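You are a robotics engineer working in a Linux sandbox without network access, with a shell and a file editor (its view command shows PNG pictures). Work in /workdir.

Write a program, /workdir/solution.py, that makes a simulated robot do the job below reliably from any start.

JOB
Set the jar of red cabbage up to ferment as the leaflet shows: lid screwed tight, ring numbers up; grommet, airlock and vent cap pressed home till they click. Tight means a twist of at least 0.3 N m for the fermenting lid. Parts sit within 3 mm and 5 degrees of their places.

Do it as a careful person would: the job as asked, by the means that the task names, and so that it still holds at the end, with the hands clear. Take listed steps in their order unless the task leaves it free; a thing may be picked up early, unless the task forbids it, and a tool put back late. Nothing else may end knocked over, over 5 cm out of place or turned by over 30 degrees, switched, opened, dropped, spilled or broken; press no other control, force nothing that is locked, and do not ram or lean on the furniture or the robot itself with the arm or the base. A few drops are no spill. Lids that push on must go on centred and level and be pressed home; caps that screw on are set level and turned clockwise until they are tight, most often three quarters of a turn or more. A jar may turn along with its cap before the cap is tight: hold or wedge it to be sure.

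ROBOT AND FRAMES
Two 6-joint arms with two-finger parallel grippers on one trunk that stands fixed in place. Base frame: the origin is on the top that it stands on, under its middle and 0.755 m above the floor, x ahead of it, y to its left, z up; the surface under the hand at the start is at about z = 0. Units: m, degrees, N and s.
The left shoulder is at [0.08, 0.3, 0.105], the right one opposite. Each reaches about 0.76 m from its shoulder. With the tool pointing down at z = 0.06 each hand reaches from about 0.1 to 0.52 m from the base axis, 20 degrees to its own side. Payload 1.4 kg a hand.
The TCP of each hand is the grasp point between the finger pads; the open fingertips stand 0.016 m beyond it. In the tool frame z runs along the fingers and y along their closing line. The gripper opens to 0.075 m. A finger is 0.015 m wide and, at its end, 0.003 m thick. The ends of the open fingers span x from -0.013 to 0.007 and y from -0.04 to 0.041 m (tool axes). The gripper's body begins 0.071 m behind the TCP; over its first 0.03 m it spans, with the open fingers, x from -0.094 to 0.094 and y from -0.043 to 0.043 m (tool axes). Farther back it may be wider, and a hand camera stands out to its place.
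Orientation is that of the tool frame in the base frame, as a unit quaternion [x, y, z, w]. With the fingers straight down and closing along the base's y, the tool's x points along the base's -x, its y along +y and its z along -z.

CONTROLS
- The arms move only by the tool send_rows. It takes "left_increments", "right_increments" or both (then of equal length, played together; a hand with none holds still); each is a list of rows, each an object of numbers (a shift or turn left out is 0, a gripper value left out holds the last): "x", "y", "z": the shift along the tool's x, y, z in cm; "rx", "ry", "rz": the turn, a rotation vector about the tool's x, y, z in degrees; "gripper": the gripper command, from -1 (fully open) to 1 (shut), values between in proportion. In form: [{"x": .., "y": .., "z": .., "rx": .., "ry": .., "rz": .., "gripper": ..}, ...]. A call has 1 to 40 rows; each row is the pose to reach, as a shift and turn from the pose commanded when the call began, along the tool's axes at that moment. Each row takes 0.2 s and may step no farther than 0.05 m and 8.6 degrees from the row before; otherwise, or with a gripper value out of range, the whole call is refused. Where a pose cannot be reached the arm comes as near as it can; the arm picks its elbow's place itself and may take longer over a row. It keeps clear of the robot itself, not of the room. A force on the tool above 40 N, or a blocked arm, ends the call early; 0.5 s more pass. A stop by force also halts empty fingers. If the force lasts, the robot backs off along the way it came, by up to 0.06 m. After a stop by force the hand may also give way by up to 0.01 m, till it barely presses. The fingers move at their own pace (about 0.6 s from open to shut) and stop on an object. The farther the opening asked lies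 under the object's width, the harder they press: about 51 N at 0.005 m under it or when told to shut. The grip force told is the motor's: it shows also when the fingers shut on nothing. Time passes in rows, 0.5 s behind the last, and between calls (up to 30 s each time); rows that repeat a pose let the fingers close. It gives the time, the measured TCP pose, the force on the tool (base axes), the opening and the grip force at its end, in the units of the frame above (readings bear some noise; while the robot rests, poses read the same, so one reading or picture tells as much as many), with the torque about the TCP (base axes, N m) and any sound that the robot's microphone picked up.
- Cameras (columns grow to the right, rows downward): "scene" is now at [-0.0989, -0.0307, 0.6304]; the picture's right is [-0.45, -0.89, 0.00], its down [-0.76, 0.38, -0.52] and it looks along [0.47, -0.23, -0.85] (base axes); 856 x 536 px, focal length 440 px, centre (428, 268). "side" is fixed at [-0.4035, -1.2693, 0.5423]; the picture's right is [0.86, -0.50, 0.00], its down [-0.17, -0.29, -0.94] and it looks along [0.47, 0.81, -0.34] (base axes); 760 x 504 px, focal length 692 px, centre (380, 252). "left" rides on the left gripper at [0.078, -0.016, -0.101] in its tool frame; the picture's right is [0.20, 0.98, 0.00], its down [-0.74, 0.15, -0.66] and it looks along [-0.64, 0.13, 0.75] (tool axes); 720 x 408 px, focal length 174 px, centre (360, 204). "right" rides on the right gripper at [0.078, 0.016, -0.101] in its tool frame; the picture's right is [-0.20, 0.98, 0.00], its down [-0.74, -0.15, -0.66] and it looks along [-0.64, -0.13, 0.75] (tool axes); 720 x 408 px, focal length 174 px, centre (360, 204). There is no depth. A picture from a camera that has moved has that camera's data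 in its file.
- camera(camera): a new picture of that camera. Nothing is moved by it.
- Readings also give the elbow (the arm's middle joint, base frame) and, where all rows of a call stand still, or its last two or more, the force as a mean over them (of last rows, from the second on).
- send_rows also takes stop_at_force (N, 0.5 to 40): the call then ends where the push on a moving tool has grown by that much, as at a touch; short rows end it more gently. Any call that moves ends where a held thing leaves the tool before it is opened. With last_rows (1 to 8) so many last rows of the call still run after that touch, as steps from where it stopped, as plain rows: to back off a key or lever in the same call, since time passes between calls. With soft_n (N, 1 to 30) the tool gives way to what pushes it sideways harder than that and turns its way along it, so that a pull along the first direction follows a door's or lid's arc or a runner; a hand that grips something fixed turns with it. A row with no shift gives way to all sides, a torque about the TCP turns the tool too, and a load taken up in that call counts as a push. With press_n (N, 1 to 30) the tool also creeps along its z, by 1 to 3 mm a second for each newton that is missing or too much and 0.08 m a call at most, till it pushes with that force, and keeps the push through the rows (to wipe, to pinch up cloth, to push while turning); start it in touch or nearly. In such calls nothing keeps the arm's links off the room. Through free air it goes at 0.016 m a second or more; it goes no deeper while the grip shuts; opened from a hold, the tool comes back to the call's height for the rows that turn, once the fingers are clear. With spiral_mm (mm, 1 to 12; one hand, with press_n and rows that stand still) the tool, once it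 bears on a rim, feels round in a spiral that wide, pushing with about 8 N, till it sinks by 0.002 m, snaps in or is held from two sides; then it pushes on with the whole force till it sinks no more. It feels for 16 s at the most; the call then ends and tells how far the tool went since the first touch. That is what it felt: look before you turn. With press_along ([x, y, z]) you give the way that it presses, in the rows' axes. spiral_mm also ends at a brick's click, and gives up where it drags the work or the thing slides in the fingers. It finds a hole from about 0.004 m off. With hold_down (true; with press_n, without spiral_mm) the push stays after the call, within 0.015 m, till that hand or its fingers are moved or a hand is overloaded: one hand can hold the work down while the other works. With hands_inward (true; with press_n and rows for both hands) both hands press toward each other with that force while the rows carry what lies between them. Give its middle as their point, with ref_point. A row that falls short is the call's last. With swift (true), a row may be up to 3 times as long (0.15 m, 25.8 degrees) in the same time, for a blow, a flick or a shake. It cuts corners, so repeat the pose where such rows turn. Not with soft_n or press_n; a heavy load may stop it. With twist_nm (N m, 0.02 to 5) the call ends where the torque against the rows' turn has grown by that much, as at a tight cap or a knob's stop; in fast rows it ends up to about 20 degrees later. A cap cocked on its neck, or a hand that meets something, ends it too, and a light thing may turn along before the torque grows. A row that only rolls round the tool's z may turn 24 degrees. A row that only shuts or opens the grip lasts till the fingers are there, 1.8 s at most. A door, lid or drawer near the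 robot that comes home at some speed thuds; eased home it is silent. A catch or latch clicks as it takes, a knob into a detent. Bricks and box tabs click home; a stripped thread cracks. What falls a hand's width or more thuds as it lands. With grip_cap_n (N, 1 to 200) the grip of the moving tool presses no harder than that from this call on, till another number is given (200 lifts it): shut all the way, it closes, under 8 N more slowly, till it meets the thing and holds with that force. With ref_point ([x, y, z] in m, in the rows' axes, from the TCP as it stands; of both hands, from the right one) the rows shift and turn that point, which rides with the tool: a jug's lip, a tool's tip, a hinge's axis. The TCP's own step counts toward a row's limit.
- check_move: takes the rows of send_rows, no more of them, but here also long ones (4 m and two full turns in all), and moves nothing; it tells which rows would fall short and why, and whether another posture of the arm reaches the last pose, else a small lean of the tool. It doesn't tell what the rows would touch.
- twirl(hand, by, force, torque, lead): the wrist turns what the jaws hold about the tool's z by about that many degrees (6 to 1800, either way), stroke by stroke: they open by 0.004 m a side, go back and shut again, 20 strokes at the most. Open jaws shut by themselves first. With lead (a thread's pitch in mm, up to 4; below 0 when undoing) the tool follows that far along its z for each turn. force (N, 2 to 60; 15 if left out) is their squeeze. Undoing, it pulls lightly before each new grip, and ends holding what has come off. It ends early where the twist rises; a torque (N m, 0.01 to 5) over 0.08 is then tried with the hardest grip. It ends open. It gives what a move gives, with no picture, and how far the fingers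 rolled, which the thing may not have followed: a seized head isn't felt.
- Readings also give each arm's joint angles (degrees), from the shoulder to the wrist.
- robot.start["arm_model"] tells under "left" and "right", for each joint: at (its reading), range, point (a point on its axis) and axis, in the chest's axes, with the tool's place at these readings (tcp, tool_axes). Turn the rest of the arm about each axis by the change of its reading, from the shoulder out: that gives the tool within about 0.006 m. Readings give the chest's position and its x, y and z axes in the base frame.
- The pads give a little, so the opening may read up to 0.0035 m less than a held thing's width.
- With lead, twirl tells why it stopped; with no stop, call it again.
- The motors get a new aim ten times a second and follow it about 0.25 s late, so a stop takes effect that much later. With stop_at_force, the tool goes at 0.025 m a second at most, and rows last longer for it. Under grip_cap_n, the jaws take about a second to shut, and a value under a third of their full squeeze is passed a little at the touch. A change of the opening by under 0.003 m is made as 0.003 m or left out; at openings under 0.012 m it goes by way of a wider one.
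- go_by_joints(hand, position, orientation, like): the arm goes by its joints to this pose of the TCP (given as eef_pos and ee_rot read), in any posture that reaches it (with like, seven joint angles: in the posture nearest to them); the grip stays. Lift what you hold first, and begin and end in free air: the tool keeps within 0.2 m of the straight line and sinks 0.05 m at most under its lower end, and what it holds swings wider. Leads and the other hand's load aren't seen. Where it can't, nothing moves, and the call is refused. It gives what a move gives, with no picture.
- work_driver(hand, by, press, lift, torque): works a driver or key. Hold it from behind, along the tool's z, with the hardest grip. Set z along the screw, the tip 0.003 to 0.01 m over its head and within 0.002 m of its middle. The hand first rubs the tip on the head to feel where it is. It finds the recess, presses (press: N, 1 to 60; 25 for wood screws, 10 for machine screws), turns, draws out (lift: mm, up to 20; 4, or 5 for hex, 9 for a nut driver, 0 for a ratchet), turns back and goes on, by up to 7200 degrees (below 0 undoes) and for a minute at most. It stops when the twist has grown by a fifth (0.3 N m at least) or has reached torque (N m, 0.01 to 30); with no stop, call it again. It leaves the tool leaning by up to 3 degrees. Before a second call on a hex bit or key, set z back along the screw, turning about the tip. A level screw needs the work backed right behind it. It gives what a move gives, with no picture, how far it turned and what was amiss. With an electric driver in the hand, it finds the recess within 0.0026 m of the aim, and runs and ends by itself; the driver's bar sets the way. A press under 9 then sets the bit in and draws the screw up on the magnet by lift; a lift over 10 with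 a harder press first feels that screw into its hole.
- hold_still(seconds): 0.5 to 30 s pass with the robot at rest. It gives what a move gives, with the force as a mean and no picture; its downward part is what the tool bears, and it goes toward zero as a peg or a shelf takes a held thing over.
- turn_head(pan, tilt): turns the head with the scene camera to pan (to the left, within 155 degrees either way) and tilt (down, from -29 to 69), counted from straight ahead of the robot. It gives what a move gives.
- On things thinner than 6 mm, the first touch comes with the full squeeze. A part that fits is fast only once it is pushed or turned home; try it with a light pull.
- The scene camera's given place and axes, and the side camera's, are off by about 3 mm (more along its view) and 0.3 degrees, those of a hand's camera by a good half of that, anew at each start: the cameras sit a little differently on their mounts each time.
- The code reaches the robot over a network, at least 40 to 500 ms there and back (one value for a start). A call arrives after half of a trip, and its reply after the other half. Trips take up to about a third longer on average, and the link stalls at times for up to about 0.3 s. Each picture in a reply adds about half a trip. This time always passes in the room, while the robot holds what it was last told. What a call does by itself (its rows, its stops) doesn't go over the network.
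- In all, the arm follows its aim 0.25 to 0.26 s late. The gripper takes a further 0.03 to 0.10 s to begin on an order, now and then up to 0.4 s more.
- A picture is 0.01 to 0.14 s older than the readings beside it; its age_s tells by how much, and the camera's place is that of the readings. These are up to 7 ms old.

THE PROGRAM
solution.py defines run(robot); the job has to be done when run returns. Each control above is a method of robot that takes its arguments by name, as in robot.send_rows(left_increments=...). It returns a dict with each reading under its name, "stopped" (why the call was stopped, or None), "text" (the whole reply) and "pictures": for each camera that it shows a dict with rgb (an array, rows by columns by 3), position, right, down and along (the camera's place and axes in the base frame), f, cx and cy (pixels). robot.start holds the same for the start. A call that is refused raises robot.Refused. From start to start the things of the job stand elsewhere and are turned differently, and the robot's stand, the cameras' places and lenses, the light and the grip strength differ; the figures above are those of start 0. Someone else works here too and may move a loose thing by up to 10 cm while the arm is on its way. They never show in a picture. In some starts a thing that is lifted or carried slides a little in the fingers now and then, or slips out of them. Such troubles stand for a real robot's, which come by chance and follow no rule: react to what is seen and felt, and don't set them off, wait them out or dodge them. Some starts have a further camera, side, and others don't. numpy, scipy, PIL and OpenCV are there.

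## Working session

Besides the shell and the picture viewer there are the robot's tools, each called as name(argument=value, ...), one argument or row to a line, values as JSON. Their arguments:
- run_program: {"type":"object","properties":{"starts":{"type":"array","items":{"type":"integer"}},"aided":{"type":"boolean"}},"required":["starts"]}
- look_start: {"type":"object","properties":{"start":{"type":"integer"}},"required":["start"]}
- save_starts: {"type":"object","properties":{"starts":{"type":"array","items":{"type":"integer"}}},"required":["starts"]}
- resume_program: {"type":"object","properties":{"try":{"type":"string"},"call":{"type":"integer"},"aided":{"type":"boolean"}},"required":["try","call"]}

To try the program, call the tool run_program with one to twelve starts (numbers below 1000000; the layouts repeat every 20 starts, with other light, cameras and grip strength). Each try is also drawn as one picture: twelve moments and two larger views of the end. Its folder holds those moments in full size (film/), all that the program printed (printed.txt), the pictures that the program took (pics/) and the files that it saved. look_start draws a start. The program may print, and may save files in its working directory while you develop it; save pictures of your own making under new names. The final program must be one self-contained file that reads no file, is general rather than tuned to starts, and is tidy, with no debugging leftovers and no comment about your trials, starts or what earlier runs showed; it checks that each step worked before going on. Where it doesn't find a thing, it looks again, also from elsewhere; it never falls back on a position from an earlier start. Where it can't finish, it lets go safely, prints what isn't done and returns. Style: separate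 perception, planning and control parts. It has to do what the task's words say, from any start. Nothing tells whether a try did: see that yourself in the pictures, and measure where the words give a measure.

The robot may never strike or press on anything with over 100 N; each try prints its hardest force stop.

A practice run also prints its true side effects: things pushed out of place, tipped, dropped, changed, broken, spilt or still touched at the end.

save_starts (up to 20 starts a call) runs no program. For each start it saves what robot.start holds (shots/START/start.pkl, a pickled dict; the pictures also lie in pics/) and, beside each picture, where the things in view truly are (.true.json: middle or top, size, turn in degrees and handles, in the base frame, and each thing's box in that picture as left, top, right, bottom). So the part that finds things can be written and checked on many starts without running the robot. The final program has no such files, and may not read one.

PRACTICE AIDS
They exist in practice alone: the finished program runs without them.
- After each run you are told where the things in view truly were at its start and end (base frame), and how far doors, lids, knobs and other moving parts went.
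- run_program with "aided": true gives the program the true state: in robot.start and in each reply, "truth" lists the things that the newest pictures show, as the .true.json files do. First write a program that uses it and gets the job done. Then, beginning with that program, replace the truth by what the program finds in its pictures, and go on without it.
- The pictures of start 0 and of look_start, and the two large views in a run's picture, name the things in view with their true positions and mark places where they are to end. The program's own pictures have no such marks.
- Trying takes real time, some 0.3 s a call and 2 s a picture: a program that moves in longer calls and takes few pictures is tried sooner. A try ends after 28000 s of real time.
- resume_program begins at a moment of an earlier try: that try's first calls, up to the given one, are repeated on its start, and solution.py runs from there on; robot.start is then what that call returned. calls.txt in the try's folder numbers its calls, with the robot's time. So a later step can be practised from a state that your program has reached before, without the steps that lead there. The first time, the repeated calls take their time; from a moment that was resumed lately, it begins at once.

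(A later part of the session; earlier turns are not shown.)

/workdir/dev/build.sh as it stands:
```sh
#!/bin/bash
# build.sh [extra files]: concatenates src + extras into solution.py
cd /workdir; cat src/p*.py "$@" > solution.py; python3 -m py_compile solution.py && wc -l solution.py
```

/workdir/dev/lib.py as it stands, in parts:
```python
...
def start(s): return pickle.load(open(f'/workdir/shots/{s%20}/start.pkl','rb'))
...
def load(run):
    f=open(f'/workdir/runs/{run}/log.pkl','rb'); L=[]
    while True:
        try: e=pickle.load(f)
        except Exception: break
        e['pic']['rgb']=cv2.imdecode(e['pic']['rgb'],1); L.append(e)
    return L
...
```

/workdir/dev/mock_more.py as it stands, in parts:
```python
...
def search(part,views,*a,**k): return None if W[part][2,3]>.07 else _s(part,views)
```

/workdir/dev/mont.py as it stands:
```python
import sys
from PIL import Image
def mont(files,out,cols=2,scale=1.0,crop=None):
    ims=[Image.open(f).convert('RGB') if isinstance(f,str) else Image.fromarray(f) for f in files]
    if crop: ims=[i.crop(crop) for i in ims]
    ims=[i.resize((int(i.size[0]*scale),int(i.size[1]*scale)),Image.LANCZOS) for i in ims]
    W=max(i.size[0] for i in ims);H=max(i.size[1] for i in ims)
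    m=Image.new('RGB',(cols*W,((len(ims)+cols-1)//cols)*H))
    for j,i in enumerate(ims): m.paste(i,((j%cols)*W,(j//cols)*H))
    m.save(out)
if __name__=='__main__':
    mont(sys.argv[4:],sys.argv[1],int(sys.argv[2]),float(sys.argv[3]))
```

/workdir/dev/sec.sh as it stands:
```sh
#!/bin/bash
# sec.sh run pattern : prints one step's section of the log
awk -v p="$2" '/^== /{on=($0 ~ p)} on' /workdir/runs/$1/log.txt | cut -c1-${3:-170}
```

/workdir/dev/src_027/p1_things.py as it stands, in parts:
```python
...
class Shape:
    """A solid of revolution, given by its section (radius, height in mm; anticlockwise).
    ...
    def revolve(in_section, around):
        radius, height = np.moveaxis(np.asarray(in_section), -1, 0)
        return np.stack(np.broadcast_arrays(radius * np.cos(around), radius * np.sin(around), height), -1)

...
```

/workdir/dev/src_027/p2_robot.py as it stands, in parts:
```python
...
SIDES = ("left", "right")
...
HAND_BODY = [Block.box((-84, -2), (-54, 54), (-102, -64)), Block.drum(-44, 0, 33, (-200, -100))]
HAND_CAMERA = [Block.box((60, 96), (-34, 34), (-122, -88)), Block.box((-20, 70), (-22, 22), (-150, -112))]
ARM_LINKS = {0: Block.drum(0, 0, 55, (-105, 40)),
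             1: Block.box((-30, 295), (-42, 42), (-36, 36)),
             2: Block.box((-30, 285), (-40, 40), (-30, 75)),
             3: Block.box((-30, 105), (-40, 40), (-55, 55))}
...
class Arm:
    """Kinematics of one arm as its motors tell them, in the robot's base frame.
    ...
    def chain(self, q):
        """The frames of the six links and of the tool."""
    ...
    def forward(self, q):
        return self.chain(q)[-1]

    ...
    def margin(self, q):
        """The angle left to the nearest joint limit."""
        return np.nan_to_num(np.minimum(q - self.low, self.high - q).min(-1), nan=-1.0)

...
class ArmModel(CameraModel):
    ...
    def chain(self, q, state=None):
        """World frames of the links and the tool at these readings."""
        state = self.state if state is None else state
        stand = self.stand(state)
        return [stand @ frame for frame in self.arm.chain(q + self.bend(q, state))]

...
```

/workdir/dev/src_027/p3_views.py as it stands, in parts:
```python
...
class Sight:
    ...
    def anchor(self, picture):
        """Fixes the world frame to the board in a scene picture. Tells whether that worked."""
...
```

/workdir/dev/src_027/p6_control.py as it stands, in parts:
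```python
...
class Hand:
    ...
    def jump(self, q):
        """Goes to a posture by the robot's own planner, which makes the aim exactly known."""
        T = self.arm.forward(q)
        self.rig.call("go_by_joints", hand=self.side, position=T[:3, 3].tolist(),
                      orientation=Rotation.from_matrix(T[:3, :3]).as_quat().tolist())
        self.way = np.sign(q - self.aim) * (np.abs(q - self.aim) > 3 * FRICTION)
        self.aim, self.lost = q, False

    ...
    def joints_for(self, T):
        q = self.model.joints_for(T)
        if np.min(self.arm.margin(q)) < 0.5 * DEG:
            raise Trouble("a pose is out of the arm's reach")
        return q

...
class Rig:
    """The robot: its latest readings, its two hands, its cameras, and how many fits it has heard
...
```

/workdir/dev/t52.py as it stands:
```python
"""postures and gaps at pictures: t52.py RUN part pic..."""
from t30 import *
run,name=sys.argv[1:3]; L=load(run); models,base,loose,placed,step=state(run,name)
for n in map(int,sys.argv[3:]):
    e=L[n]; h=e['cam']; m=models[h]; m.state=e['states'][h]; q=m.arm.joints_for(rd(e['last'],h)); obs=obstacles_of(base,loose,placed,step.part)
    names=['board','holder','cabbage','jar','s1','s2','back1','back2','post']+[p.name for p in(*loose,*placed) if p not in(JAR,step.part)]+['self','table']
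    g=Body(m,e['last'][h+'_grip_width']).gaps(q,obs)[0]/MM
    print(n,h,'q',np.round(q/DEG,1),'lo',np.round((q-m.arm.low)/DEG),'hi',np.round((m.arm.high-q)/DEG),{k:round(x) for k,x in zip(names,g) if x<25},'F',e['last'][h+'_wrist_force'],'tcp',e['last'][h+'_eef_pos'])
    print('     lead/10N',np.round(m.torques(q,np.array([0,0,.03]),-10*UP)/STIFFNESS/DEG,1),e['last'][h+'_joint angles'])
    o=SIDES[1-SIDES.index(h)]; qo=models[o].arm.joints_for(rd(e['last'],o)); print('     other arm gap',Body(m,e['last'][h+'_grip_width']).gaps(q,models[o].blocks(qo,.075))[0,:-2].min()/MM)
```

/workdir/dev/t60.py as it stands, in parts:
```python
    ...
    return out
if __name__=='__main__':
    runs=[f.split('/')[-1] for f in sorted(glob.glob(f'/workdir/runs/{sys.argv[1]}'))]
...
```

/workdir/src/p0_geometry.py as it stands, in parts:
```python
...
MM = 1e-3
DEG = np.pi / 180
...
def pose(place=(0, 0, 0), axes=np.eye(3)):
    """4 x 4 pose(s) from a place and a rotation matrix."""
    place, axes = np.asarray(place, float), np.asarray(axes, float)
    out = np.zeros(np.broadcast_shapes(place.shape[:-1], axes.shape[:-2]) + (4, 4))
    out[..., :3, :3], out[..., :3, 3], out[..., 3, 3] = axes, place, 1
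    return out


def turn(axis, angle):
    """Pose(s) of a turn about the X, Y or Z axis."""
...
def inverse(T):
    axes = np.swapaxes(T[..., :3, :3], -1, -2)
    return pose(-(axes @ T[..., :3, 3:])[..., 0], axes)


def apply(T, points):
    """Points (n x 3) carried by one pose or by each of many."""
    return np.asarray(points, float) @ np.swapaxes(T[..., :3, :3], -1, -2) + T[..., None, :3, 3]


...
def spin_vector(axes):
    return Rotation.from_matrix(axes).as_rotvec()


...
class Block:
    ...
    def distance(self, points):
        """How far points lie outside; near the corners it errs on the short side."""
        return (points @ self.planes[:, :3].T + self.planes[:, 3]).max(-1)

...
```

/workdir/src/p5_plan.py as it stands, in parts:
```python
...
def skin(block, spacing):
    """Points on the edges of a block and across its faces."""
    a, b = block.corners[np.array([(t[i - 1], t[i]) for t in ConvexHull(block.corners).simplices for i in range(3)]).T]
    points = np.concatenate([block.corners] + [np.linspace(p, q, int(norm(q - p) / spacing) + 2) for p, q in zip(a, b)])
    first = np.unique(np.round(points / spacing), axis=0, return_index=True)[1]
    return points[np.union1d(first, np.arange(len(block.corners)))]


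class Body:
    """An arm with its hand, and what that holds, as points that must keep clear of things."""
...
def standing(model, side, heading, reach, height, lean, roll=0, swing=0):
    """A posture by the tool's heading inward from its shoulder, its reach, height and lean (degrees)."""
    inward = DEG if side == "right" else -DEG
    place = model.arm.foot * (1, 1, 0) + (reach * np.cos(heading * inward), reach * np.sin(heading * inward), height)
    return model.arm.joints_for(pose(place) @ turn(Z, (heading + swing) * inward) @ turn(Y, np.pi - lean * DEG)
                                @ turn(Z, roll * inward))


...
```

```bash
cd /workdir && export OMP_NUM_THREADS=1 OPENBLAS_NUM_THREADS=1 && python3 dev/t52.py 029_start107 "day counter ring" 64 65 66 68 70 2>&1 | cut -c1-250; grep -n -B3 -A2 "meet the robot" runs/026_start67/log.txt | cut -c1-200; ls runs/029_start107/film; ls dev
```

```text
64 right q [  50.9 -127.7  123.4   87.2    5.6  -81.8] lo [199.  50. 111. 161.  94.  36.] hi [122. 156.  38.  15.  82. 200.] {'self': 24} F [1.5, 0.4, 2.4] tcp [0.1653, -0.2134, 0.0899]
     lead/10N [0.  0.9 2.1 2.4 1.5 0.4] [51.0, -37.7, 0.0, 137.2, 73.4, 84.4, -81.7]
     other arm gap 30.0
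65 right q [  53.6 -133.6  127.    86.2    3.6  -85.8] lo [202.  44. 115. 160.  92.  32.] hi [119. 162.  34.  16.  84. 204.] {'self': 14} F [2.2, 0.0, 1.7] tcp [0.1634, -0.2158, 0.0858]
     lead/10N [0.  0.9 2.2 3.5 1.9 0.6] [53.7, -43.8, 0.0, 140.9, 72.4, 86.4, -85.8]
     other arm gap 30.0
66 right q [  55.9 -134.5  127.5   85.8    2.7  -84.2] lo [204.  44. 116. 160.  91.  34.] hi [117. 162.  34.  16.  85. 202.] {'self': 14} F [2.3, 0.0, 2.3] tcp [0.1614, -0.2142, 0.0855]
     lead/10N [0.  0.9 2.2 3.6 2.  0.6] [55.7, -44.5, 0.0, 141.2, 72.1, 87.2, -84.4]
     other arm gap 30.0
68 right q [  54.6 -134.9  127.6   86.1    3.2  -84.5] lo [203.  43. 116. 160.  91.  34.] hi [118. 163.  34.  16.  85. 202.] {'self': 12} F [1.6, -0.2, 1.0] tcp [0.1613, -0.2169, 0.0852]
     lead/10N [0.  0.9 2.2 3.6 1.9 0.6] [54.6, -44.9, 0.0, 141.4, 72.4, 86.7, -84.5]
     other arm gap 30.0
70 right q [  54.4 -135.2  127.8   86.     3.   -84.4] lo [202.  43. 116. 160.  91.  34.] hi [119. 163.  33.  16.  85. 202.] {'self': 13} F [1.5, -0.5, 2.1] tcp [0.1621, -0.2174, 0.0852]
     lead/10N [0.  0.9 2.3 3.7 1.9 0.6] [54.4, -45.3, 0.0, 141.5, 72.3, 86.9, -84.4]
     other arm gap 30.0
199-== day counter ring t=366 resume at 239 cpu 27
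200-grasp plan_transfer right lean 25 cost 5.6
201-  look c245 pics [82, 60, 53] ring q0.86 (m0.88 s0.84 sh2.8) at [-128.9 -124.5   14.7] tilt 20.9 | true [-130. -124.   14.] tilt 21
202:  key right hand out of reach, approached as far as the arm can row 5 (row 5: the arm would meet the robot's body; short by 0.009 m and 3.0 degrees)
203-TROUBLE right hand out of reach, approached as far as the arm can true [-130. -124.   14.] tilt 21
204-grasp plan_transfer left lean 25 cost 5.7
00_0s.png
01_30s.png
02_77s.png
03_104s.png
04_131s.png
05_167s.png
06_212s.png
07_270s.png
08_328s.png
09_379s.png
10_480s.png
11_541s.png
base0.py
build.sh
cal1.pkl
cal1.py
cal2.py
calcol.py
calfin.py
calsec.py
dropped1.txt
e1.py
e2.py
e3.py
e4.py
e5.py
e6.py
e7.py
e8.py
e_common.py
e_lid.py
ed.py
hooks.py
lib.py
mkset.py
mock.py
mock_more.py
mont.py
moved.py
poses.pkl
sec.sh
set
src_026
src_027
sum.sh
t1.py
t10.py
t11.py
t12.py
t13.py
t14.py
t15.py
t16.py
t17.py
t18.py
t19.py
t2.py
t20.py
t21.py
t22.py
t23.py
t24.py
t3.py
t30.py
t31.py
t32.py
t33.py
t34.py
t35.py
t4.py
t40.py
t41.py
t42.py
t43.py
t44.py
t45.py
t46.py
t47.py
t48.py
t5.py
t50.py
t51.py
t52.py
t6.py
t60.py
t7.py
t8.py
t9.py
vis0.py
```

View /workdir/runs/029_start107/film.png

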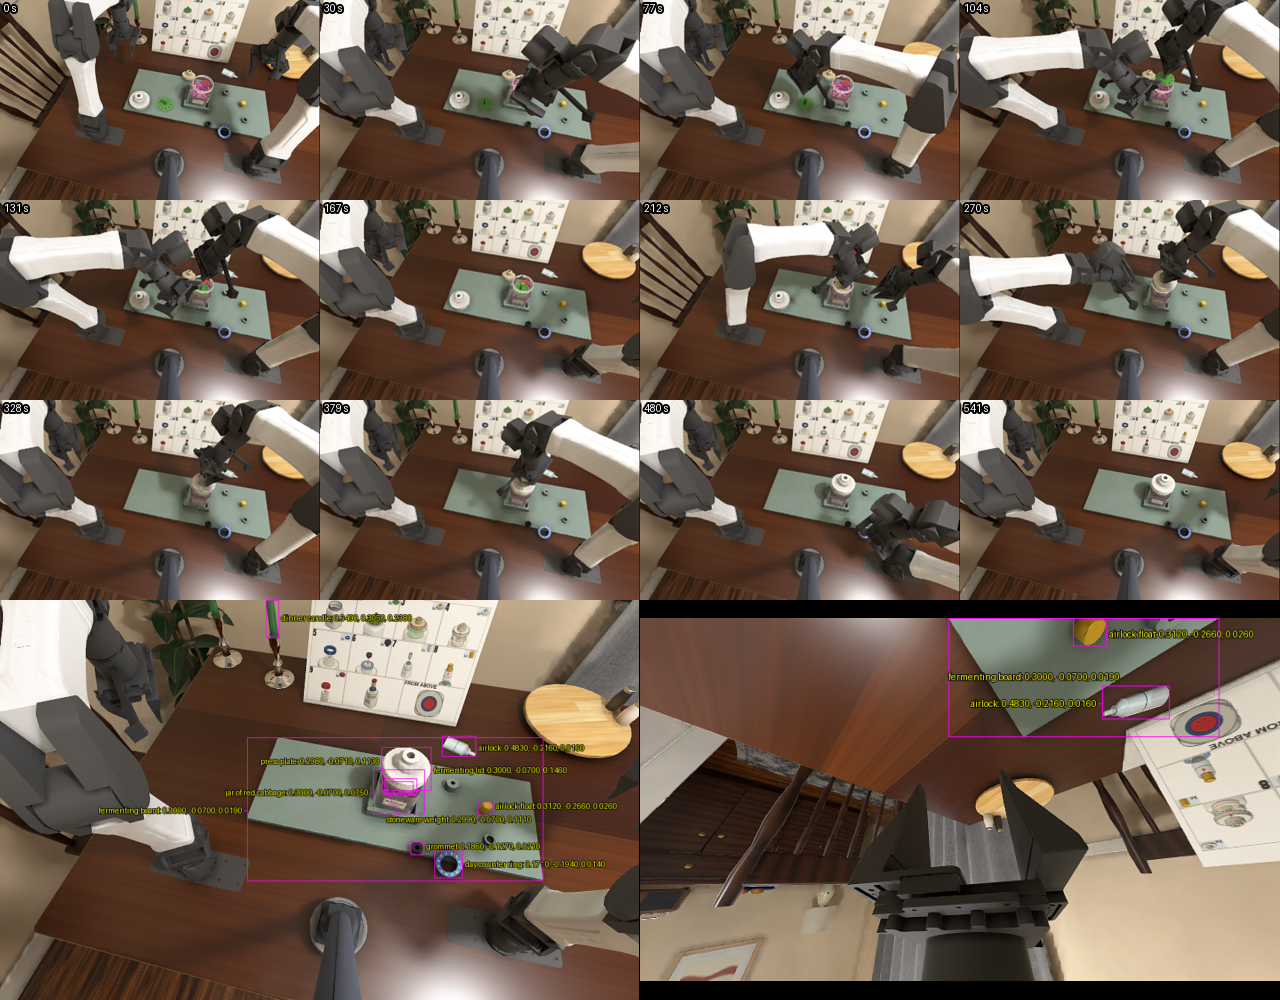

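```bash
cd /workdir && cat > dev/e9.py <<'EOF'

def run(robot):
    import pickle
    rig=Rig(robot); rng=np.random.default_rng(1); rig.sight.anchor(robot.start['pictures']['scene']); out=[]
    for side in SIDES:
        hand=rig.hands[side]; arm=hand.arm; m=hand.model
        hand.jump(standing(m,side,0,0.25,0.15,16))
        n=0
        while n<450:
            place=arm.foot*(1,1,0)+np.r_[Shape.revolve((rng.uniform(.06,.22),0),rng.uniform(-1.2,1.2))[:2],rng.uniform(.015,.16)]
            head=np.arctan2(*(place-arm.foot)[1::-1])
            T=pose(place)@turn(Z,head)@turn(Y,np.pi-rng.uniform(-45,45)*DEG)@turn(X,rng.normal()*15*DEG)@turn(Z,rng.uniform(-115,115)*DEG)
            q=arm.joints_for(T)
            if arm.margin(q)<3*DEG: continue
            fr=arm.chain(q); pts=np.r_[Body.HAND,Body(m,.075).points[:-len(Body.HAND)]]
            if apply(fr[-1],pts)[:,2].min()<0.004: continue
            g=min(ARM_LINKS[i].distance(apply(inverse(fr[i])@fr[-1],pts)).min() for i in (0,1))
            if not -.012<g<.05: continue
            S=inverse(arm.forward(hand.aim))@T
            row=dict(zip(("x","y","z","rx","ry","rz"),np.r_[S[:3,3]*100,spin_vector(S[:3,:3])/DEG].tolist()))
            try: r=robot.check_move(**{side+'_increments':[row]}); text=r['text']
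            except robot.Refused as e: text='REFUSED '+str(e)
            out.append((side,q,g,text)); n+=1
    pickle.dump((robot.start['arm_model'],out),open('chk.pkl','wb'))
    for o in out[:6]: print(round(o[2]/MM),o[3][:300])
EOF
dev/build.sh dev/hooks.py dev/e9.py
```

```text
2966 solution.py
```

run_program(
  starts=[107],
  aided=true,
)

```text
start 107: the program ran to its end; ended at 213 s after 902 calls; force stops 0; side effects: none; picture: runs/030_start107/film.png
truly, at the start (base frame, m): press plate middle [0.245, 0.065, 0.033], turned -90.0 degrees; stoneware weight middle [0.429, -0.016, 0.025], turned -123.0 degrees; day counter ring middle [0.171, -0.194, 0.014], turned 113.0 degrees; airlock float middle [0.312, -0.266, 0.026], turned -111.0 degrees; fermenting lid middle [0.233, 0.179, 0.037], turned -66.0 degrees; grommet middle [0.186, -0.127, 0.021], turned 5.0 degrees; airlock middle [0.483, -0.216, 0.016], turned -20.0 degrees; vent cap middle [0.395, -0.104, 0.018], turned -15.0 degrees; jar of red cabbage middle [0.3, -0.07, 0.075], turned -90.0 degrees; dinner candle middle [0.649, 0.305, 0.238], turned 66.0 degrees; candlestick middle [0.649, 0.304, 0.07], turned -118.0 degrees; fermenting board middle [0.3, -0.07, 0.019], turned -90.0 degrees; serving turntable middle [0.65, -0.512, 0.022], turned to -0.0 degrees (shut 0.0, open 360.0); dinner candle middle [0.7, 0.489, 0.238], turned 98.0 degrees; candlestick middle [0.701, 0.488, 0.07], turned -86.0 degrees; leaflet middle [0.665, 0.0, 0.133], turned -90.0 degrees
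truly, at the end (base frame, m): press plate middle [0.245, 0.065, 0.033], turned -90.0 degrees; stoneware weight middle [0.429, -0.016, 0.025], turned -123.0 degrees; day counter ring middle [0.171, -0.194, 0.014], turned 113.0 degrees; airlock float middle [0.312, -0.266, 0.026], turned -111.0 degrees; fermenting lid middle [0.233, 0.179, 0.037], turned -66.0 degrees; grommet middle [0.186, -0.127, 0.021], turned 5.0 degrees; airlock middle [0.483, -0.216, 0.016], turned -20.0 degrees; vent cap middle [0.395, -0.104, 0.018], turned -15.0 degrees; jar of red cabbage middle [0.3, -0.07, 0.075], turned -90.0 degrees; fermenting board middle [0.3, -0.07, 0.019], turned -90.0 degrees; dinner candle middle [0.649, 0.305, 0.238], turned 66.0 degrees; candlestick middle [0.649, 0.304, 0.07], turned -118.0 degrees; serving turntable middle [0.65, -0.512, 0.022], turned to -0.0 degrees (shut 0.0, open 360.0); dinner candle middle [0.7, 0.489, 0.238], turned 98.0 degrees
truly, parts that move: serving turntable turns from 0 (shut) to 360 (open) degrees: -0 at the start, -0 to -0 on the way, -0 at the end
43 every row is in reach
-9 left hand would fall short: row 1 (row 1: the arm would meet the robot's body; short by 0.009 m and 1.0 degrees; no clear posture reaches the last pose from here; it does with the tool turned by [12.0, 8.0, 4.0] degrees about the base axes)
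33 every row is in reach
27 every row is in reach
47 every row is in reach
1 left hand would fall short: row 1 (row 1: the arm would meet the robot's body; short by 0.027 m and 16.0 degrees; no clear posture reaches the last pose from here; it does with the tool turned by [-12.0, -7.0, -6.0] degrees about the base axes)
```

```bash
cd /workdir && export OMP_NUM_THREADS=1 OPENBLAS_NUM_THREADS=1 && cat > dev/t70.py <<'EOF'
from lib import *
import collections,re
am,out=pickle.load(open('/workdir/runs/030_start107/chk.pkl','rb'))
arms={h:Arm(am[h],np.array([0,0,.105])) for h in SIDES}
print(collections.Counter(re.sub(r'[-\d.]+','#',o[3])[:130] for o in out))
D=[(s,q,g,"meet the robot" in t) for s,q,g,t in out if 'meet the robot' in t or 'every row' in t]
fin=Body(None,.075).points[:-len(Body.HAND)]
sets={'fingers':fin,'body0':skin(HAND_BODY[0],.012),'body1':skin(HAND_BODY[1],.012),'cam0':skin(HAND_CAMERA[0],.012),'cam1':skin(HAND_CAMERA[1],.012)}
G=[]
for s,q,g,hit in D:
    fr=arms[s].chain(q); G.append([ARM_LINKS[i].distance(apply(inverse(fr[i])@fr[-1],p)).min() for i in (0,1) for p in sets.values()])
G=np.array(G)/MM; hit=np.array([d[3] for d in D]); names=[f'{k}-{i}' for i in(0,1) for k in sets]
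if __name__=='__main__':
  print(len(D),hit.sum())
  for k,n in enumerate(names):
    m=G.argmin(1)==k
    if m.sum(): 
        print(n,m.sum(),'hit',np.round(np.percentile(G[m&hit,k],[0,50,90,100])) if (m&hit).any() else None,(m&hit).sum(),'free',np.round(np.percentile(G[m&~hit,k],[0,10,50,100])) if (m&~hit).any() else None)
  for lo in range(-12,50,5):
    m=(G.min(1)>=lo)&(G.min(1)<lo+5); print(lo,m.sum(),hit[m].mean().round(2))
  print(arms['left'].links,arms['left'].foot,arms['left'].tool)
EOF
python3 dev/t70.py
```

```text
Counter({'every row is in reach': 756, "left hand would fall short: row # (row #: the arm would meet the robot's body; short by # m and # degrees; no clear posture reache": 73, "right hand would fall short: row # (row #: the arm would meet the robot's body; short by # m and # degrees; no clear posture reach": 69, "left hand would fall short: row # (row #: the arm would meet the robot's body; short by # m and # degrees; another posture of the ": 1, "right hand would fall short: row # (row #: the arm would meet the robot's body; short by # m and # degrees; another posture of the": 1})
900 144
fingers-0 77 hit [-12.  -6.  -2.   0.] 18 free [-2.  5. 29. 50.]
body0-0 15 hit [-11.  -8.  -7.  -6.] 4 free [ 6. 11. 44. 49.]
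body1-0 4 hit [7. 7. 7. 7.] 1 free [ 9. 11. 20. 25.]
cam0-0 100 hit [-12.  -7.  -4.  -2.] 8 free [-13.  -5.  20.  49.]
cam1-0 1 hit None 0 free [0. 0. 0. 0.]
fingers-1 217 hit [-12.  -7.  14.  29.] 52 free [-7.  2. 20. 50.]
body0-1 31 hit [-11.  -5.   5.   8.] 12 free [-9.  0. 12. 45.]
cam0-1 448 hit [-16.  -7.   1.  17.] 47 free [-11.  -4.  17.  50.]
cam1-1 7 hit [-11.  -8.  -6.  -5.] 2 free [ 1.  4.  9. 17.]
-12 92 0.66
-7 88 0.48
-2 80 0.21
3 81 0.09
8 74 0.03
13 85 0.05
18 68 0.0
23 66 0.02
28 67 0.03
33 56 0.0
38 49 0.0
43 66 0.0
48 19 0.0
[0.    0.02  0.264 0.252 0.074 0.   ] [0.06  0.3   0.105] [[ 0.     0.     1.     0.166]
 [ 0.     1.    -0.     0.   ]
 [-1.     0.     0.    -0.044]
 [ 0.     0.     0.     1.   ]]
```

```bash
cd /workdir && export OMP_NUM_THREADS=1 OPENBLAS_NUM_THREADS=1 && cat > dev/t71.py <<'EOF'
from t70 import *
for (s,q,g,h),gg,o in zip(D,G,out):
    if h and gg.min()>2:
        fr=arms[s].chain(q); k=gg.argmin(); i=k//5; p=list(sets.values())[k%5]; P=apply(inverse(fr[i])@fr[-1],p); j=ARM_LINKS[i].distance(P).argmin()
        print(s[0],names[k],round(gg.min()),'pt',np.round(p[j]/MM),'in link',np.round(P[j]/MM),'q',np.round(q/DEG),re.search(r'short by (.*?) degrees',o[3])[1])
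# 107 poses
L=load('029_start107')
for n in (64,65,66,68,70):
    e=L[n]; T=rd(e['last'],'right')
    for dz in (0,.02,.04,.06):
        q=arms['right'].joints_for(pose((0,0,-dz))@T); fr=arms['right'].chain(q)
        gg=np.array([ARM_LINKS[i].distance(apply(inverse(fr[i])@fr[-1],p)).min() for i in (0,1) for p in sets.values()])/MM
        k=gg.argmin(); i=k//5; p=list(sets.values())[k%5]; P=apply(inverse(fr[i])@fr[-1],p); j=ARM_LINKS[i].distance(P).argmin()
        print(n,dz,names[k],round(gg.min()),np.round(p[j]/MM),np.round(P[j]/MM),np.round(q/DEG))
EOF
python3 dev/t71.py
```

```text
Counter({'every row is in reach': 756, "left hand would fall short: row # (row #: the arm would meet the robot's body; short by # m and # degrees; no clear posture reache": 73, "right hand would fall short: row # (row #: the arm would meet the robot's body; short by # m and # degrees; no clear posture reach": 69, "left hand would fall short: row # (row #: the arm would meet the robot's body; short by # m and # degrees; another posture of the ": 1, "right hand would fall short: row # (row #: the arm would meet the robot's body; short by # m and # degrees; another posture of the": 1})
l fingers-1 27 pt [ 7. 40. 16.] in link [-54.  12. -63.] q [-69. -92. 116.  94.  20. -92.] 0.005 m and 1.0
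l cam0-1 7 pt [ 78.  34. -88.] in link [ 27. -43. -43.] q [  46. -111.  122.   84.   16.  -47.] 0.004 m and 2.0
l fingers-1 13 pt [  8.  49. -15.] in link [-43. -26. -48.] q [ -48. -107.  123.   85.    0.  -65.] 0.017 m and 2.0
l fingers-1 16 pt [ 10.  56. -47.] in link [-36. -20. -52.] q [  94. -113.  128.   75.  -11.  -45.] 0.019 m and 10.0
l fingers-1 28 pt [ -3. -40.  16.] in link [-52.  18. -64.] q [-71. -92. 116.  97. -10. 108.] 0.007 m and 5.0
l body0-1 5 pt [ -14.  -54. -102.] in link [-26.  38. -41.] q [ -89. -128.  143.   63.   24.   72.] 0.024 m and 17.0
l body0-1 5 pt [ -2. -54. -74.] in link [-34.  46. -41.] q [ -60. -118.  138.   68.   17.   68.] 0.006 m and 4.0
l fingers-1 29 pt [ 7. 42.  9.] in link [-57. -13. -65.] q [ 71. -88. 118.  85.   1. -53.] 0.014 m and 8.0
l fingers-1 2 pt [-26.  48. -21.] in link [-22.   4. -38.] q [  53. -114.  124.   95.   12. -101.] 0.016 m and 12.0
l cam0-1 12 pt [ 96.  34. -88.] in link [102.  28. -48.] q [-73. -74. 109.  95.   7.  -6.] 0.037 m and 13.0
l cam0-1 6 pt [  96.  -34. -111.] in link [-30. -13. -42.] q [  16. -115.  131.   50.    6.    6.] 0.008 m and 1.0
l fingers-1 4 pt [-43. -54. -49.] in link [-34.   1. -40.] q [  46. -122.  131.   81.   -1.   92.] 0.021 m and 4.0
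r fingers-1 14 pt [-19.  46. -10.] in link [-42.   9. -50.] q [ -66. -103.  122.   92.   16. -105.] 0.021 m and 4.0
r body0-1 8 pt [-84. -54. -83.] in link [-38. -30. -40.] q [  47. -127.  139.   70.    3.   96.] 0.017 m and 3.0
r cam0-1 17 pt [ 96.  34. -88.] in link [ 98. -37. -53.] q [ 54. -70. 108.  95.   4. -31.] 0.011 m and 5.0
r body1-0 7 pt [ -34.   31. -178.] in link [61.  4. 45.] q [  89. -145.  153.   49.  -29.  -74.] 0.018 m and 12.0
r fingers-1 14 pt [  9.  54. -35.] in link [-43.  19. -50.] q [  60. -122.  127.   78.   16.  -59.] 0.008 m and 4.0
64 0 fingers-1 12 [  8.  51. -25.] [-33. -30. -48.] [  51. -128.  123.   87.    6.  -82.]
64 0.02 fingers-1 7 [ 10.  56. -47.] [-28. -33. -43.] [  51. -128.  128.   83.    6.  -82.]
64 0.04 fingers-1 -1 [ 10.  62. -66.] [-24. -34. -35.] [  51. -128.  133.   78.    6.  -82.]
64 0.06 fingers-1 4 [-50.  62. -72.] [-34.  24. -37.] [  51. -127.  137.   73.    6.  -82.]
65 0 fingers-1 3 [  9.  54. -35.] [-30. -40. -39.] [  54. -134.  127.   86.    4.  -86.]
65 0.02 fingers-1 -2 [-61.  62. -49.] [-28.  29. -32.] [  54. -134.  132.   82.    4.  -86.]
65 0.04 fingers-1 -6 [-50.  62. -72.] [-23.  16. -30.] [  54. -134.  136.   77.    4.  -86.]
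65 0.06 body0-1 -1 [-33.  54. -88.] [-29.  -2. -31.] [  54. -134.  141.   72.    4.  -86.]
66 0 fingers-1 1 [  9.  54. -35.] [-30. -41. -37.] [  56. -134.  128.   86.    3.  -84.]
66 0.02 fingers-1 -2 [  8.  60. -56.] [-24. -40. -29.] [  56. -135.  132.   82.    3.  -84.]
66 0.04 fingers-1 -5 [-50.  62. -72.] [-25.  17. -28.] [  56. -135.  137.   77.    3.  -84.]
66 0.06 body0-1 -3 [  -2.   54. -102.] [-17. -33. -33.] [  56. -135.  141.   72.    3.  -84.]
68 0 fingers-1 0 [  9.  54. -35.] [-30. -40. -35.] [  55. -135.  128.   86.    3.  -84.]
68 0.02 fingers-1 -3 [ -1.  62. -66.] [-14. -31. -33.] [  55. -135.  132.   82.    3.  -84.]
68 0.04 fingers-1 -7 [-50.  62. -72.] [-23.  17. -27.] [  55. -136.  137.   77.    3.  -84.]
68 0.06 body0-1 -5 [  -2.   54. -102.] [-17. -33. -31.] [  55. -135.  141.   73.    3.  -84.]
70 0 fingers-1 0 [  9.  54. -35.] [-30. -40. -35.] [  54. -135.  128.   86.    3.  -84.]
70 0.02 fingers-1 -3 [ -1.  62. -66.] [-15. -31. -33.] [  54. -136.  132.   82.    3.  -84.]
70 0.04 fingers-1 -6 [-50.  62. -72.] [-24.  17. -26.] [  54. -136.  137.   77.    3.  -84.]
70 0.06 body0-1 -5 [  -2.   54. -102.] [-17. -33. -31.] [  54. -135.  141.   72.    3.  -84.]
```

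```bash
cd /workdir && dev/sec.sh 029_start111 grommet 200 | head -70; echo; dev/sec.sh 029_start92 plate 200 | head -60
```

```text
== grommet t=409 resume at 252 cpu 46
grasp direct right lean 25 width 23 cost 3.8
  look c258 pics [82, 9, 11] grommet q0.88 (m0.82 s0.93 sh3.0) at [  55.5 -171.7   20.4] tilt 0.4 | true [  56. -172.   21.] tilt 0
  look c261 pics [83, 82] grommet q0.88 (m0.82 s0.92 sh2.0) at [  55.  -171.7   20.5] tilt 0.3 | true [  56. -172.   21.] tilt 0
  at grasp [ 0.71  0.28 -1.25 -0.04  0.3   0.03]
  look c263 pics [84, 82, 83] grommet q0.85 (m0.77 s0.89 sh3.0) at [  54.8 -171.9   20.6] tilt 0.4 | true [  56. -172.   21.] tilt 0
  at grasp [ 0.52  0.01 -0.66 -0.52  0.34  0.36]
  closed 19.6 force 3.9
STOPPED stopped in row 18 (right hand): the held thing left the tool; the commanded pose is now the measured one
  key stopped in row 18 (right hand) the held thing left the tool; the commanded pose is now the measured one
TROUBLE stopped in row 18 (right hand): the held thing left the tool; the commanded pose is now the measured one true [ 35. -10. 151.] tilt 54 
  LOST grommet
  on jar c277 pics [85, 86, 87] grommet q0.63 (m0.56 s0.67 sh1.6) at [ 34.3 -10.  150.7] tilt 53.0 | true [ 35. -10. 151.] tilt 54
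spot grommet None
  pic 101 left fit 0.00
  pic 106 right fit 0.00
spot grommet grommet q0.35 (m0.40 s0.32 sh3.5) at [-167.1  282.8    8.6] tilt 179.8 | true [ 35. -10. 151.] tilt 54
closer 3 grommet q0.48 (m0.54 s0.45 sh3.0) at [ 34.   -9.1 149.4] tilt 33.5 | true [ 35. -10. 151.] tilt 54 False
grasp direct left lean 25 width 23 cost 8.2
  look c328 pics [112, 110, 109] grommet q0.59 (m0.53 s0.64 sh2.1) at [ 33.7  -9.4 150.5] tilt 52.2 | true [ 35. -10. 151.] tilt 54
closer 3 grommet q0.54 (m0.50 s0.56 sh2.4) at [ 32.   -8.7 152.5] tilt 40.6 | true [ 35. -10. 151.] tilt 54 False
grasp direct left lean 25 width 23 cost 9.1
  look c338 pics [117, 115, 112] grommet q0.53 (m0.50 s0.56 sh1.8) at [ 32.1  -8.5 152.8] tilt 39.8 | true [ 35. -10. 151.] tilt 54
  look c340 pics [118, 112, 117] grommet q0.75 (m0.65 s0.82 sh1.4) at [ 32.9  -9.1 151.2] tilt 44.7 | true [ 35. -10. 151.] tilt 54
  at grasp [-2.82 -4.18 -2.41  0.59 -0.34  0.25]
  look c342 pics [119, 117, 118] grommet q0.76 (m0.58 s0.87 sh1.1) at [ 33.2  -9.4 150.8] tilt 48.5 | true [ 35. -10. 151.] tilt 54
  at grasp [-1.74 -5.29 -1.33 -3.33  1.07  1.06]
TROUBLE the fingers do not get round the grommet true [ 35. -10. 151.] tilt 54 
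closer 3 grommet q0.69 (m0.70 s0.69 sh2.4) at [ 34.   -9.7 150.6] tilt 51.4 | true [ 35. -10. 151.] tilt 54 False
grasp direct left lean 55 width 23 cost 12.6
  look c357 pics [123, 115, 120] grommet q0.69 (m0.63 s0.72 sh1.6) at [ 33.7  -9.9 151.6] tilt 49.6 | true [ 35. -10. 151.] tilt 54
  look c359 pics [120, 123] grommet q0.67 (m0.65 s0.81 sh0.8) at [ 32.7  -8.6 152.3] tilt 48.0 | true [ 35. -10. 151.] tilt 54
  at grasp [-3.58 -3.5  -0.38  0.35 -0.7  -0.31]
  look c361 pics [123] grommet q0.35 (m0.01 s1.00 sh0.1) at [ 31.8  -8.8 151.7] tilt 43.2 | true [ 35. -10. 151.] tilt 54
spot grommet None
spot grommet None
  pic 140 left fit 0.00
spot grommet grommet q0.35 (m0.34 s0.35 sh3.5) at [-166.6  282.2    8.7] tilt 180.0 | true [ 35. -10. 151.] tilt 54
TROUBLE the grommet is nowhere to be seen true [ 35. -10. 151.] tilt 54 
  on jar c409 pics [148, 149, 150] grommet q0.62 (m0.48 s0.75 sh0.9) at [ 33.8 -10.4 150. ] tilt 52.9 | true [ 35. -10. 151.] tilt 54
spot grommet None
  pic 164 left fit 0.00
spot grommet grommet q0.35 (m0.35 s0.35 sh3.4) at [-166.7  282.2    8.8] tilt 179.8 | true [ 35. -10. 151.] tilt 54
closer 3 grommet q0.65 (m0.53 s0.72 sh2.5) at [ 33.9 -10.3 149.9] tilt 51.1 | true [ 35. -10. 151.] tilt 54 False
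grasp direct left lean 25 width 23 cost 13.0
  look c459 pics [175, 173, 172] grommet q0.66 (m0.57 s0.71 sh1.8) at [ 34.3 -10.5 149.6] tilt 51.0 | true [ 35. -10. 151.] tilt 54
  look c461 pics [176, 172, 175] grommet q0.72 (m0.62 s0.78 sh1.2) at [ 33.3 -10.2 150. ] tilt 53.8 | true [ 35. -10. 151.] tilt 54
  at grasp [-2.8  -6.8  -2.85  1.22 -0.42  0.15]
  look c463 pics [177, 175, 176] grommet q0.75 (m0.56 s0.87 sh1.0) at [ 33.3 -10.1 150.6] tilt 56.1 | true [ 35. -10. 151.] tilt 54
  at grasp [-1.62 -7.64 -1.2  -2.15  1.53  0.96]
TROUBLE the fingers do not get round the grommet true [ 35. -10. 151.] tilt 54 
closer 3 grommet q0.60 (m0.52 s0.65 sh2.9) at [ 34.4 -10.4 150. ] tilt 51.1 | true [ 35. -10. 151.] tilt 54 False
grasp direct left lean 55 width 23 cost 12.5
  look c478 pics [181, 179, 172] grommet q0.48 (m0.43 s0.52 sh1.4) at [ 34.8 -11.2 150. ] tilt 52.3 | true [ 35. -10. 151.] tilt 54
  look c480 pics [172] grommet q0.60 (m0.68 s0.98 sh0.4) at [ 44.5 -19.1 139.4] tilt 43.8 | true [ 35. -10. 151.] tilt 54
grasp direct left lean 25 width 23 cost 7.7
  look c484 pics [184, 183] grommet q0.74 (m0.62 s0.82 sh1.0) at [ 35.3 -11.  148. ] tilt 49.2 | true [ 35. -10. 151.] tilt 54
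closer 3 grommet q0.50 (m0.53 s0.48 sh2.9) at [ 37.6  -8.6 148.3] tilt 33.6 | true [ 35. -10. 151.] tilt 54 False
grasp SHIFT left lean 12 width 23 cost 9.0
  look c494 pics [189, 187, 184] grommet q0.49 (m0.44 s0.53 sh1.7) at [ 32.9  -8.1 153.2] tilt 120.4 | true [ 35. -10. 151.] tilt 54
closer 3 grommet q0.66 (m0.63 s0.69 sh1.5) at [ 33.3  -9.2 151.8] tilt 57.6 | true [ 35. -10. 151.] tilt 54 False
grasp direct left lean 55 width 23 cost 12.5
  look c504 pics [194, 191, 192] grommet q0.65 (m0.59 s0.70 sh1.3) at [ 33.5  -9.2 151.7] tilt 54.9 | true [ 35. -10. 151.] tilt 54
  look c506 pics [192, 194] grommet q0.46 (m0.53 s0.65 sh0.5) at [ 34.3  -8.8 150.8] tilt 50.4 | true [ 35. -10. 151.] tilt 54
  at grasp [-1.05 -6.31 -2.18  1.41 -0.4  -0.44]
  look c508 pics [194] grommet q0.33 (m0.18 s0.81 sh0.2) at [ 34.1  -8.8 150.7] tilt 47.3 | true [ 35. -10. 151.] tilt 54
spot grommet grommet q0.53 (m0.61 s0.75 sh0.5) at [153.5 -22.8  11.6] tilt 89.9 | true [ 35. -10. 151.] tilt 54
closer 3 grommet q0.09 (m0.08 s0.10 sh2.9) at [150.8 -24.8   8.5] tilt 0.1 | true [ 35. -10. 151.] tilt 54 False
spot grommet grommet q0.33 (m0.25 s0.38 sh2.0) at [114.8  -2.5  23.5] tilt 90.9 | true [ 35. -10. 151.] tilt 54
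spot grommet grommet q0.32 (m0.16 s0.65 sh0.4) at [ 41.6 -45.5  23.6] tilt 90.0 | true [ 35. -10. 151.] tilt 54

== press plate t=41 resume at 18 cpu 22
grasp direct right lean 30 width 12 cost 1.7
  look c23 pics [12, 11, 4] plate q0.84 (m0.92 s0.79 sh2.3) at [-102.1   68.9   30.8] tilt 1.8 | true [-103.   67.   33.] tilt 0
  look c25 pics [13, 12] plate q0.68 (m0.70 s0.68 sh2.0) at [-102.1   69.7   32.8] tilt 0.1 | true [-103.   67.   33.] tilt 0
  at grasp [-0.47  0.09 -0.88  0.03 -0.16  0.02]
  look c27 pics [14, 12, 13] plate q0.67 (m0.71 s0.65 sh3.0) at [-101.9   68.8   32.9] tilt 0.3 | true [-103.   67.   33.] tilt 0
  at grasp [-0.06  0.32 -0.29  0.53 -0.05 -0.31]
  closed 11.6 force 23.4
  watcher left
    merits [1.5  1.29 1.51]
  measure c35 pics [15, 16] plate q0.71 (m0.65 s0.75 sh1.7) at [ -4.2  -4.9 180.8] tilt 1.3 | true [ -5.  -6. 180.] tilt 1 moved [-3.03  2.5   1.18  0.09  0.4 ]
       jar s0.82 sh1.5 cam [ 0.2  0.7 -1.3]
  offset [-4.43 -5.26 24.93] entry 2.2 tilt 1.3
  poised [-0.27 -0.38  0.77  0.22  0.01]
    merits [1.26 1.29 1.38]
  measure c41 pics [17, 18] plate q0.68 (m0.60 s0.74 sh1.7) at [  1.    1.  158.3] tilt 1.3 | true [  1.   0. 158.] tilt 1 moved [ 0.21 -0.82 -0.26  0.14  0.48]
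       jar s0.70 sh1.4 cam [-0.2  0.4 -0.6]
  offset [0.9  0.53 2.38] entry 2.2 tilt 1.3
  poised [ 0.45  0.37  0.2   0.29 -0.11]
  lowered None [-1.99 -1.44 -5.49] [-0.4, -1.2, -0.3]
    merits [1.4  1.4  1.24]
  measure c46 pics [19, 20] plate q0.60 (m0.47 s0.68 sh1.6) at [ -1.9  -0.7 149.5] tilt 1.4 | true [ -2.  -2. 150.] tilt 0 moved [ 0.19 -0.25 -0.41 -1.16  0.17]
       jar s0.81 sh1.8 cam [-0.2  0.  -0.2]
  offset [-1.66 -1.12 -6.36] entry 2.2 tilt 1.4
    merits [1.13 1.13 1.05]
  measure c49 pics [21, 22] plate q0.34 (m0.12 s0.48 sh1.6) at [  0.8  -0.9 118.1] tilt 1.0 | true [  0.  -1. 117.] tilt 1 moved [-0.13 -0.08  0.5  -0.01 -0.48]
       jar s0.79 sh1.6 cam [-0.2  0.7 -0.6]
  offset [  0.48  -0.67 -37.82] entry 2.2 tilt 1.0
  poised [ 0.28 -0.38 -0.44 -0.15 -0.31]
    merits [0.95 0.93 1.08]
  measure c56 pics [23, 24] plate q0.32 (m0.19 s0.40 sh1.5) at [  1.9  -1.2 117.8] tilt 3.9 | true [  2.  -1. 113.] tilt 0 moved [-0.55 -2.44  4.38 -3.77 -0.56]
       jar s0.77 sh1.6 cam [-0.7  0.6 -0.7]
  offset [  3.32  -1.58 -38.01] entry 2.2 tilt 3.9
    merits [1.14 1.15 1.15]
  inspect c61 pics [25, 26] plate q0.33 (m0.21 s0.40 sh1.9) at [  1.3  -1.3 118.4] tilt 4.0 | true [  2.  -1. 113.] tilt 0
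       jar s0.83 sh2.0 cam [-0.5 -0.2 -0.1]
  ended [ 1.29 -1.31  4.97] tilt 4.0 fast True
TROUBLE the press plate is not in its place true [  2.  -1. 113.] tilt 0 
closer 3 plate q0.47 (m0.40 s0.51 sh4.2) at [  4.4   0.1 109.3] tilt 2.8 | true [  2.  -1. 113.] tilt 0 False
spot press plate None
spot press plate None
  pic 45 right fit 0.00
  pic 50 right fit 0.00
spot press plate None
TROUBLE the press plate is nowhere to be seen true [  2.  -1. 113.] tilt 0 
  on jar c120 pics [53, 54, 55] plate q0.49 (m0.44 s0.52 sh3.0) at [  1.7  -1.3 115.3] tilt 1.4 | true [  2.  -1. 113.] tilt 0
spot press plate None
  pic 71 right fit 0.00
  pic 76 right fit 0.00
spot press plate None
closer 3 plate q0.56 (m0.46 s0.63 sh5.0) at [  1.9  -0.8 113.9] tilt 0.2 | true [  2.  -1. 113.] tilt 0 False
grasp direct left lean 22 width 12 cost 1.7
  look c175 pics [82, 80, 79] plate q0.59 (m0.48 s0.66 sh3.0) at [  1.9  -0.7 114.1] tilt 0.2 | true [  2.  -1. 113.] tilt 0
  look c177 pics [83, 79, 82] plate q0.54 (m0.44 s0.60 sh3.0) at [  1.9  -0.9 114.2] tilt 0.3 | true [  2.  -1. 113.] tilt 0
  at grasp [-0.53  1.27 -0.35 -0.28 -0.23  0.08]
  look c179 pics [84, 82, 83] plate q0.49 (m0.38 s0.56 sh3.0) at [  1.9  -0.9 114.2] tilt 0.4 | true [  2.  -1. 113.] tilt 0
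  at grasp [-0.51  0.58 -0.68 -0.26 -0.24  0.09]
  closed 11.6 force 23.4
  watcher right
    merits [1.11 1.11 1.12]
```

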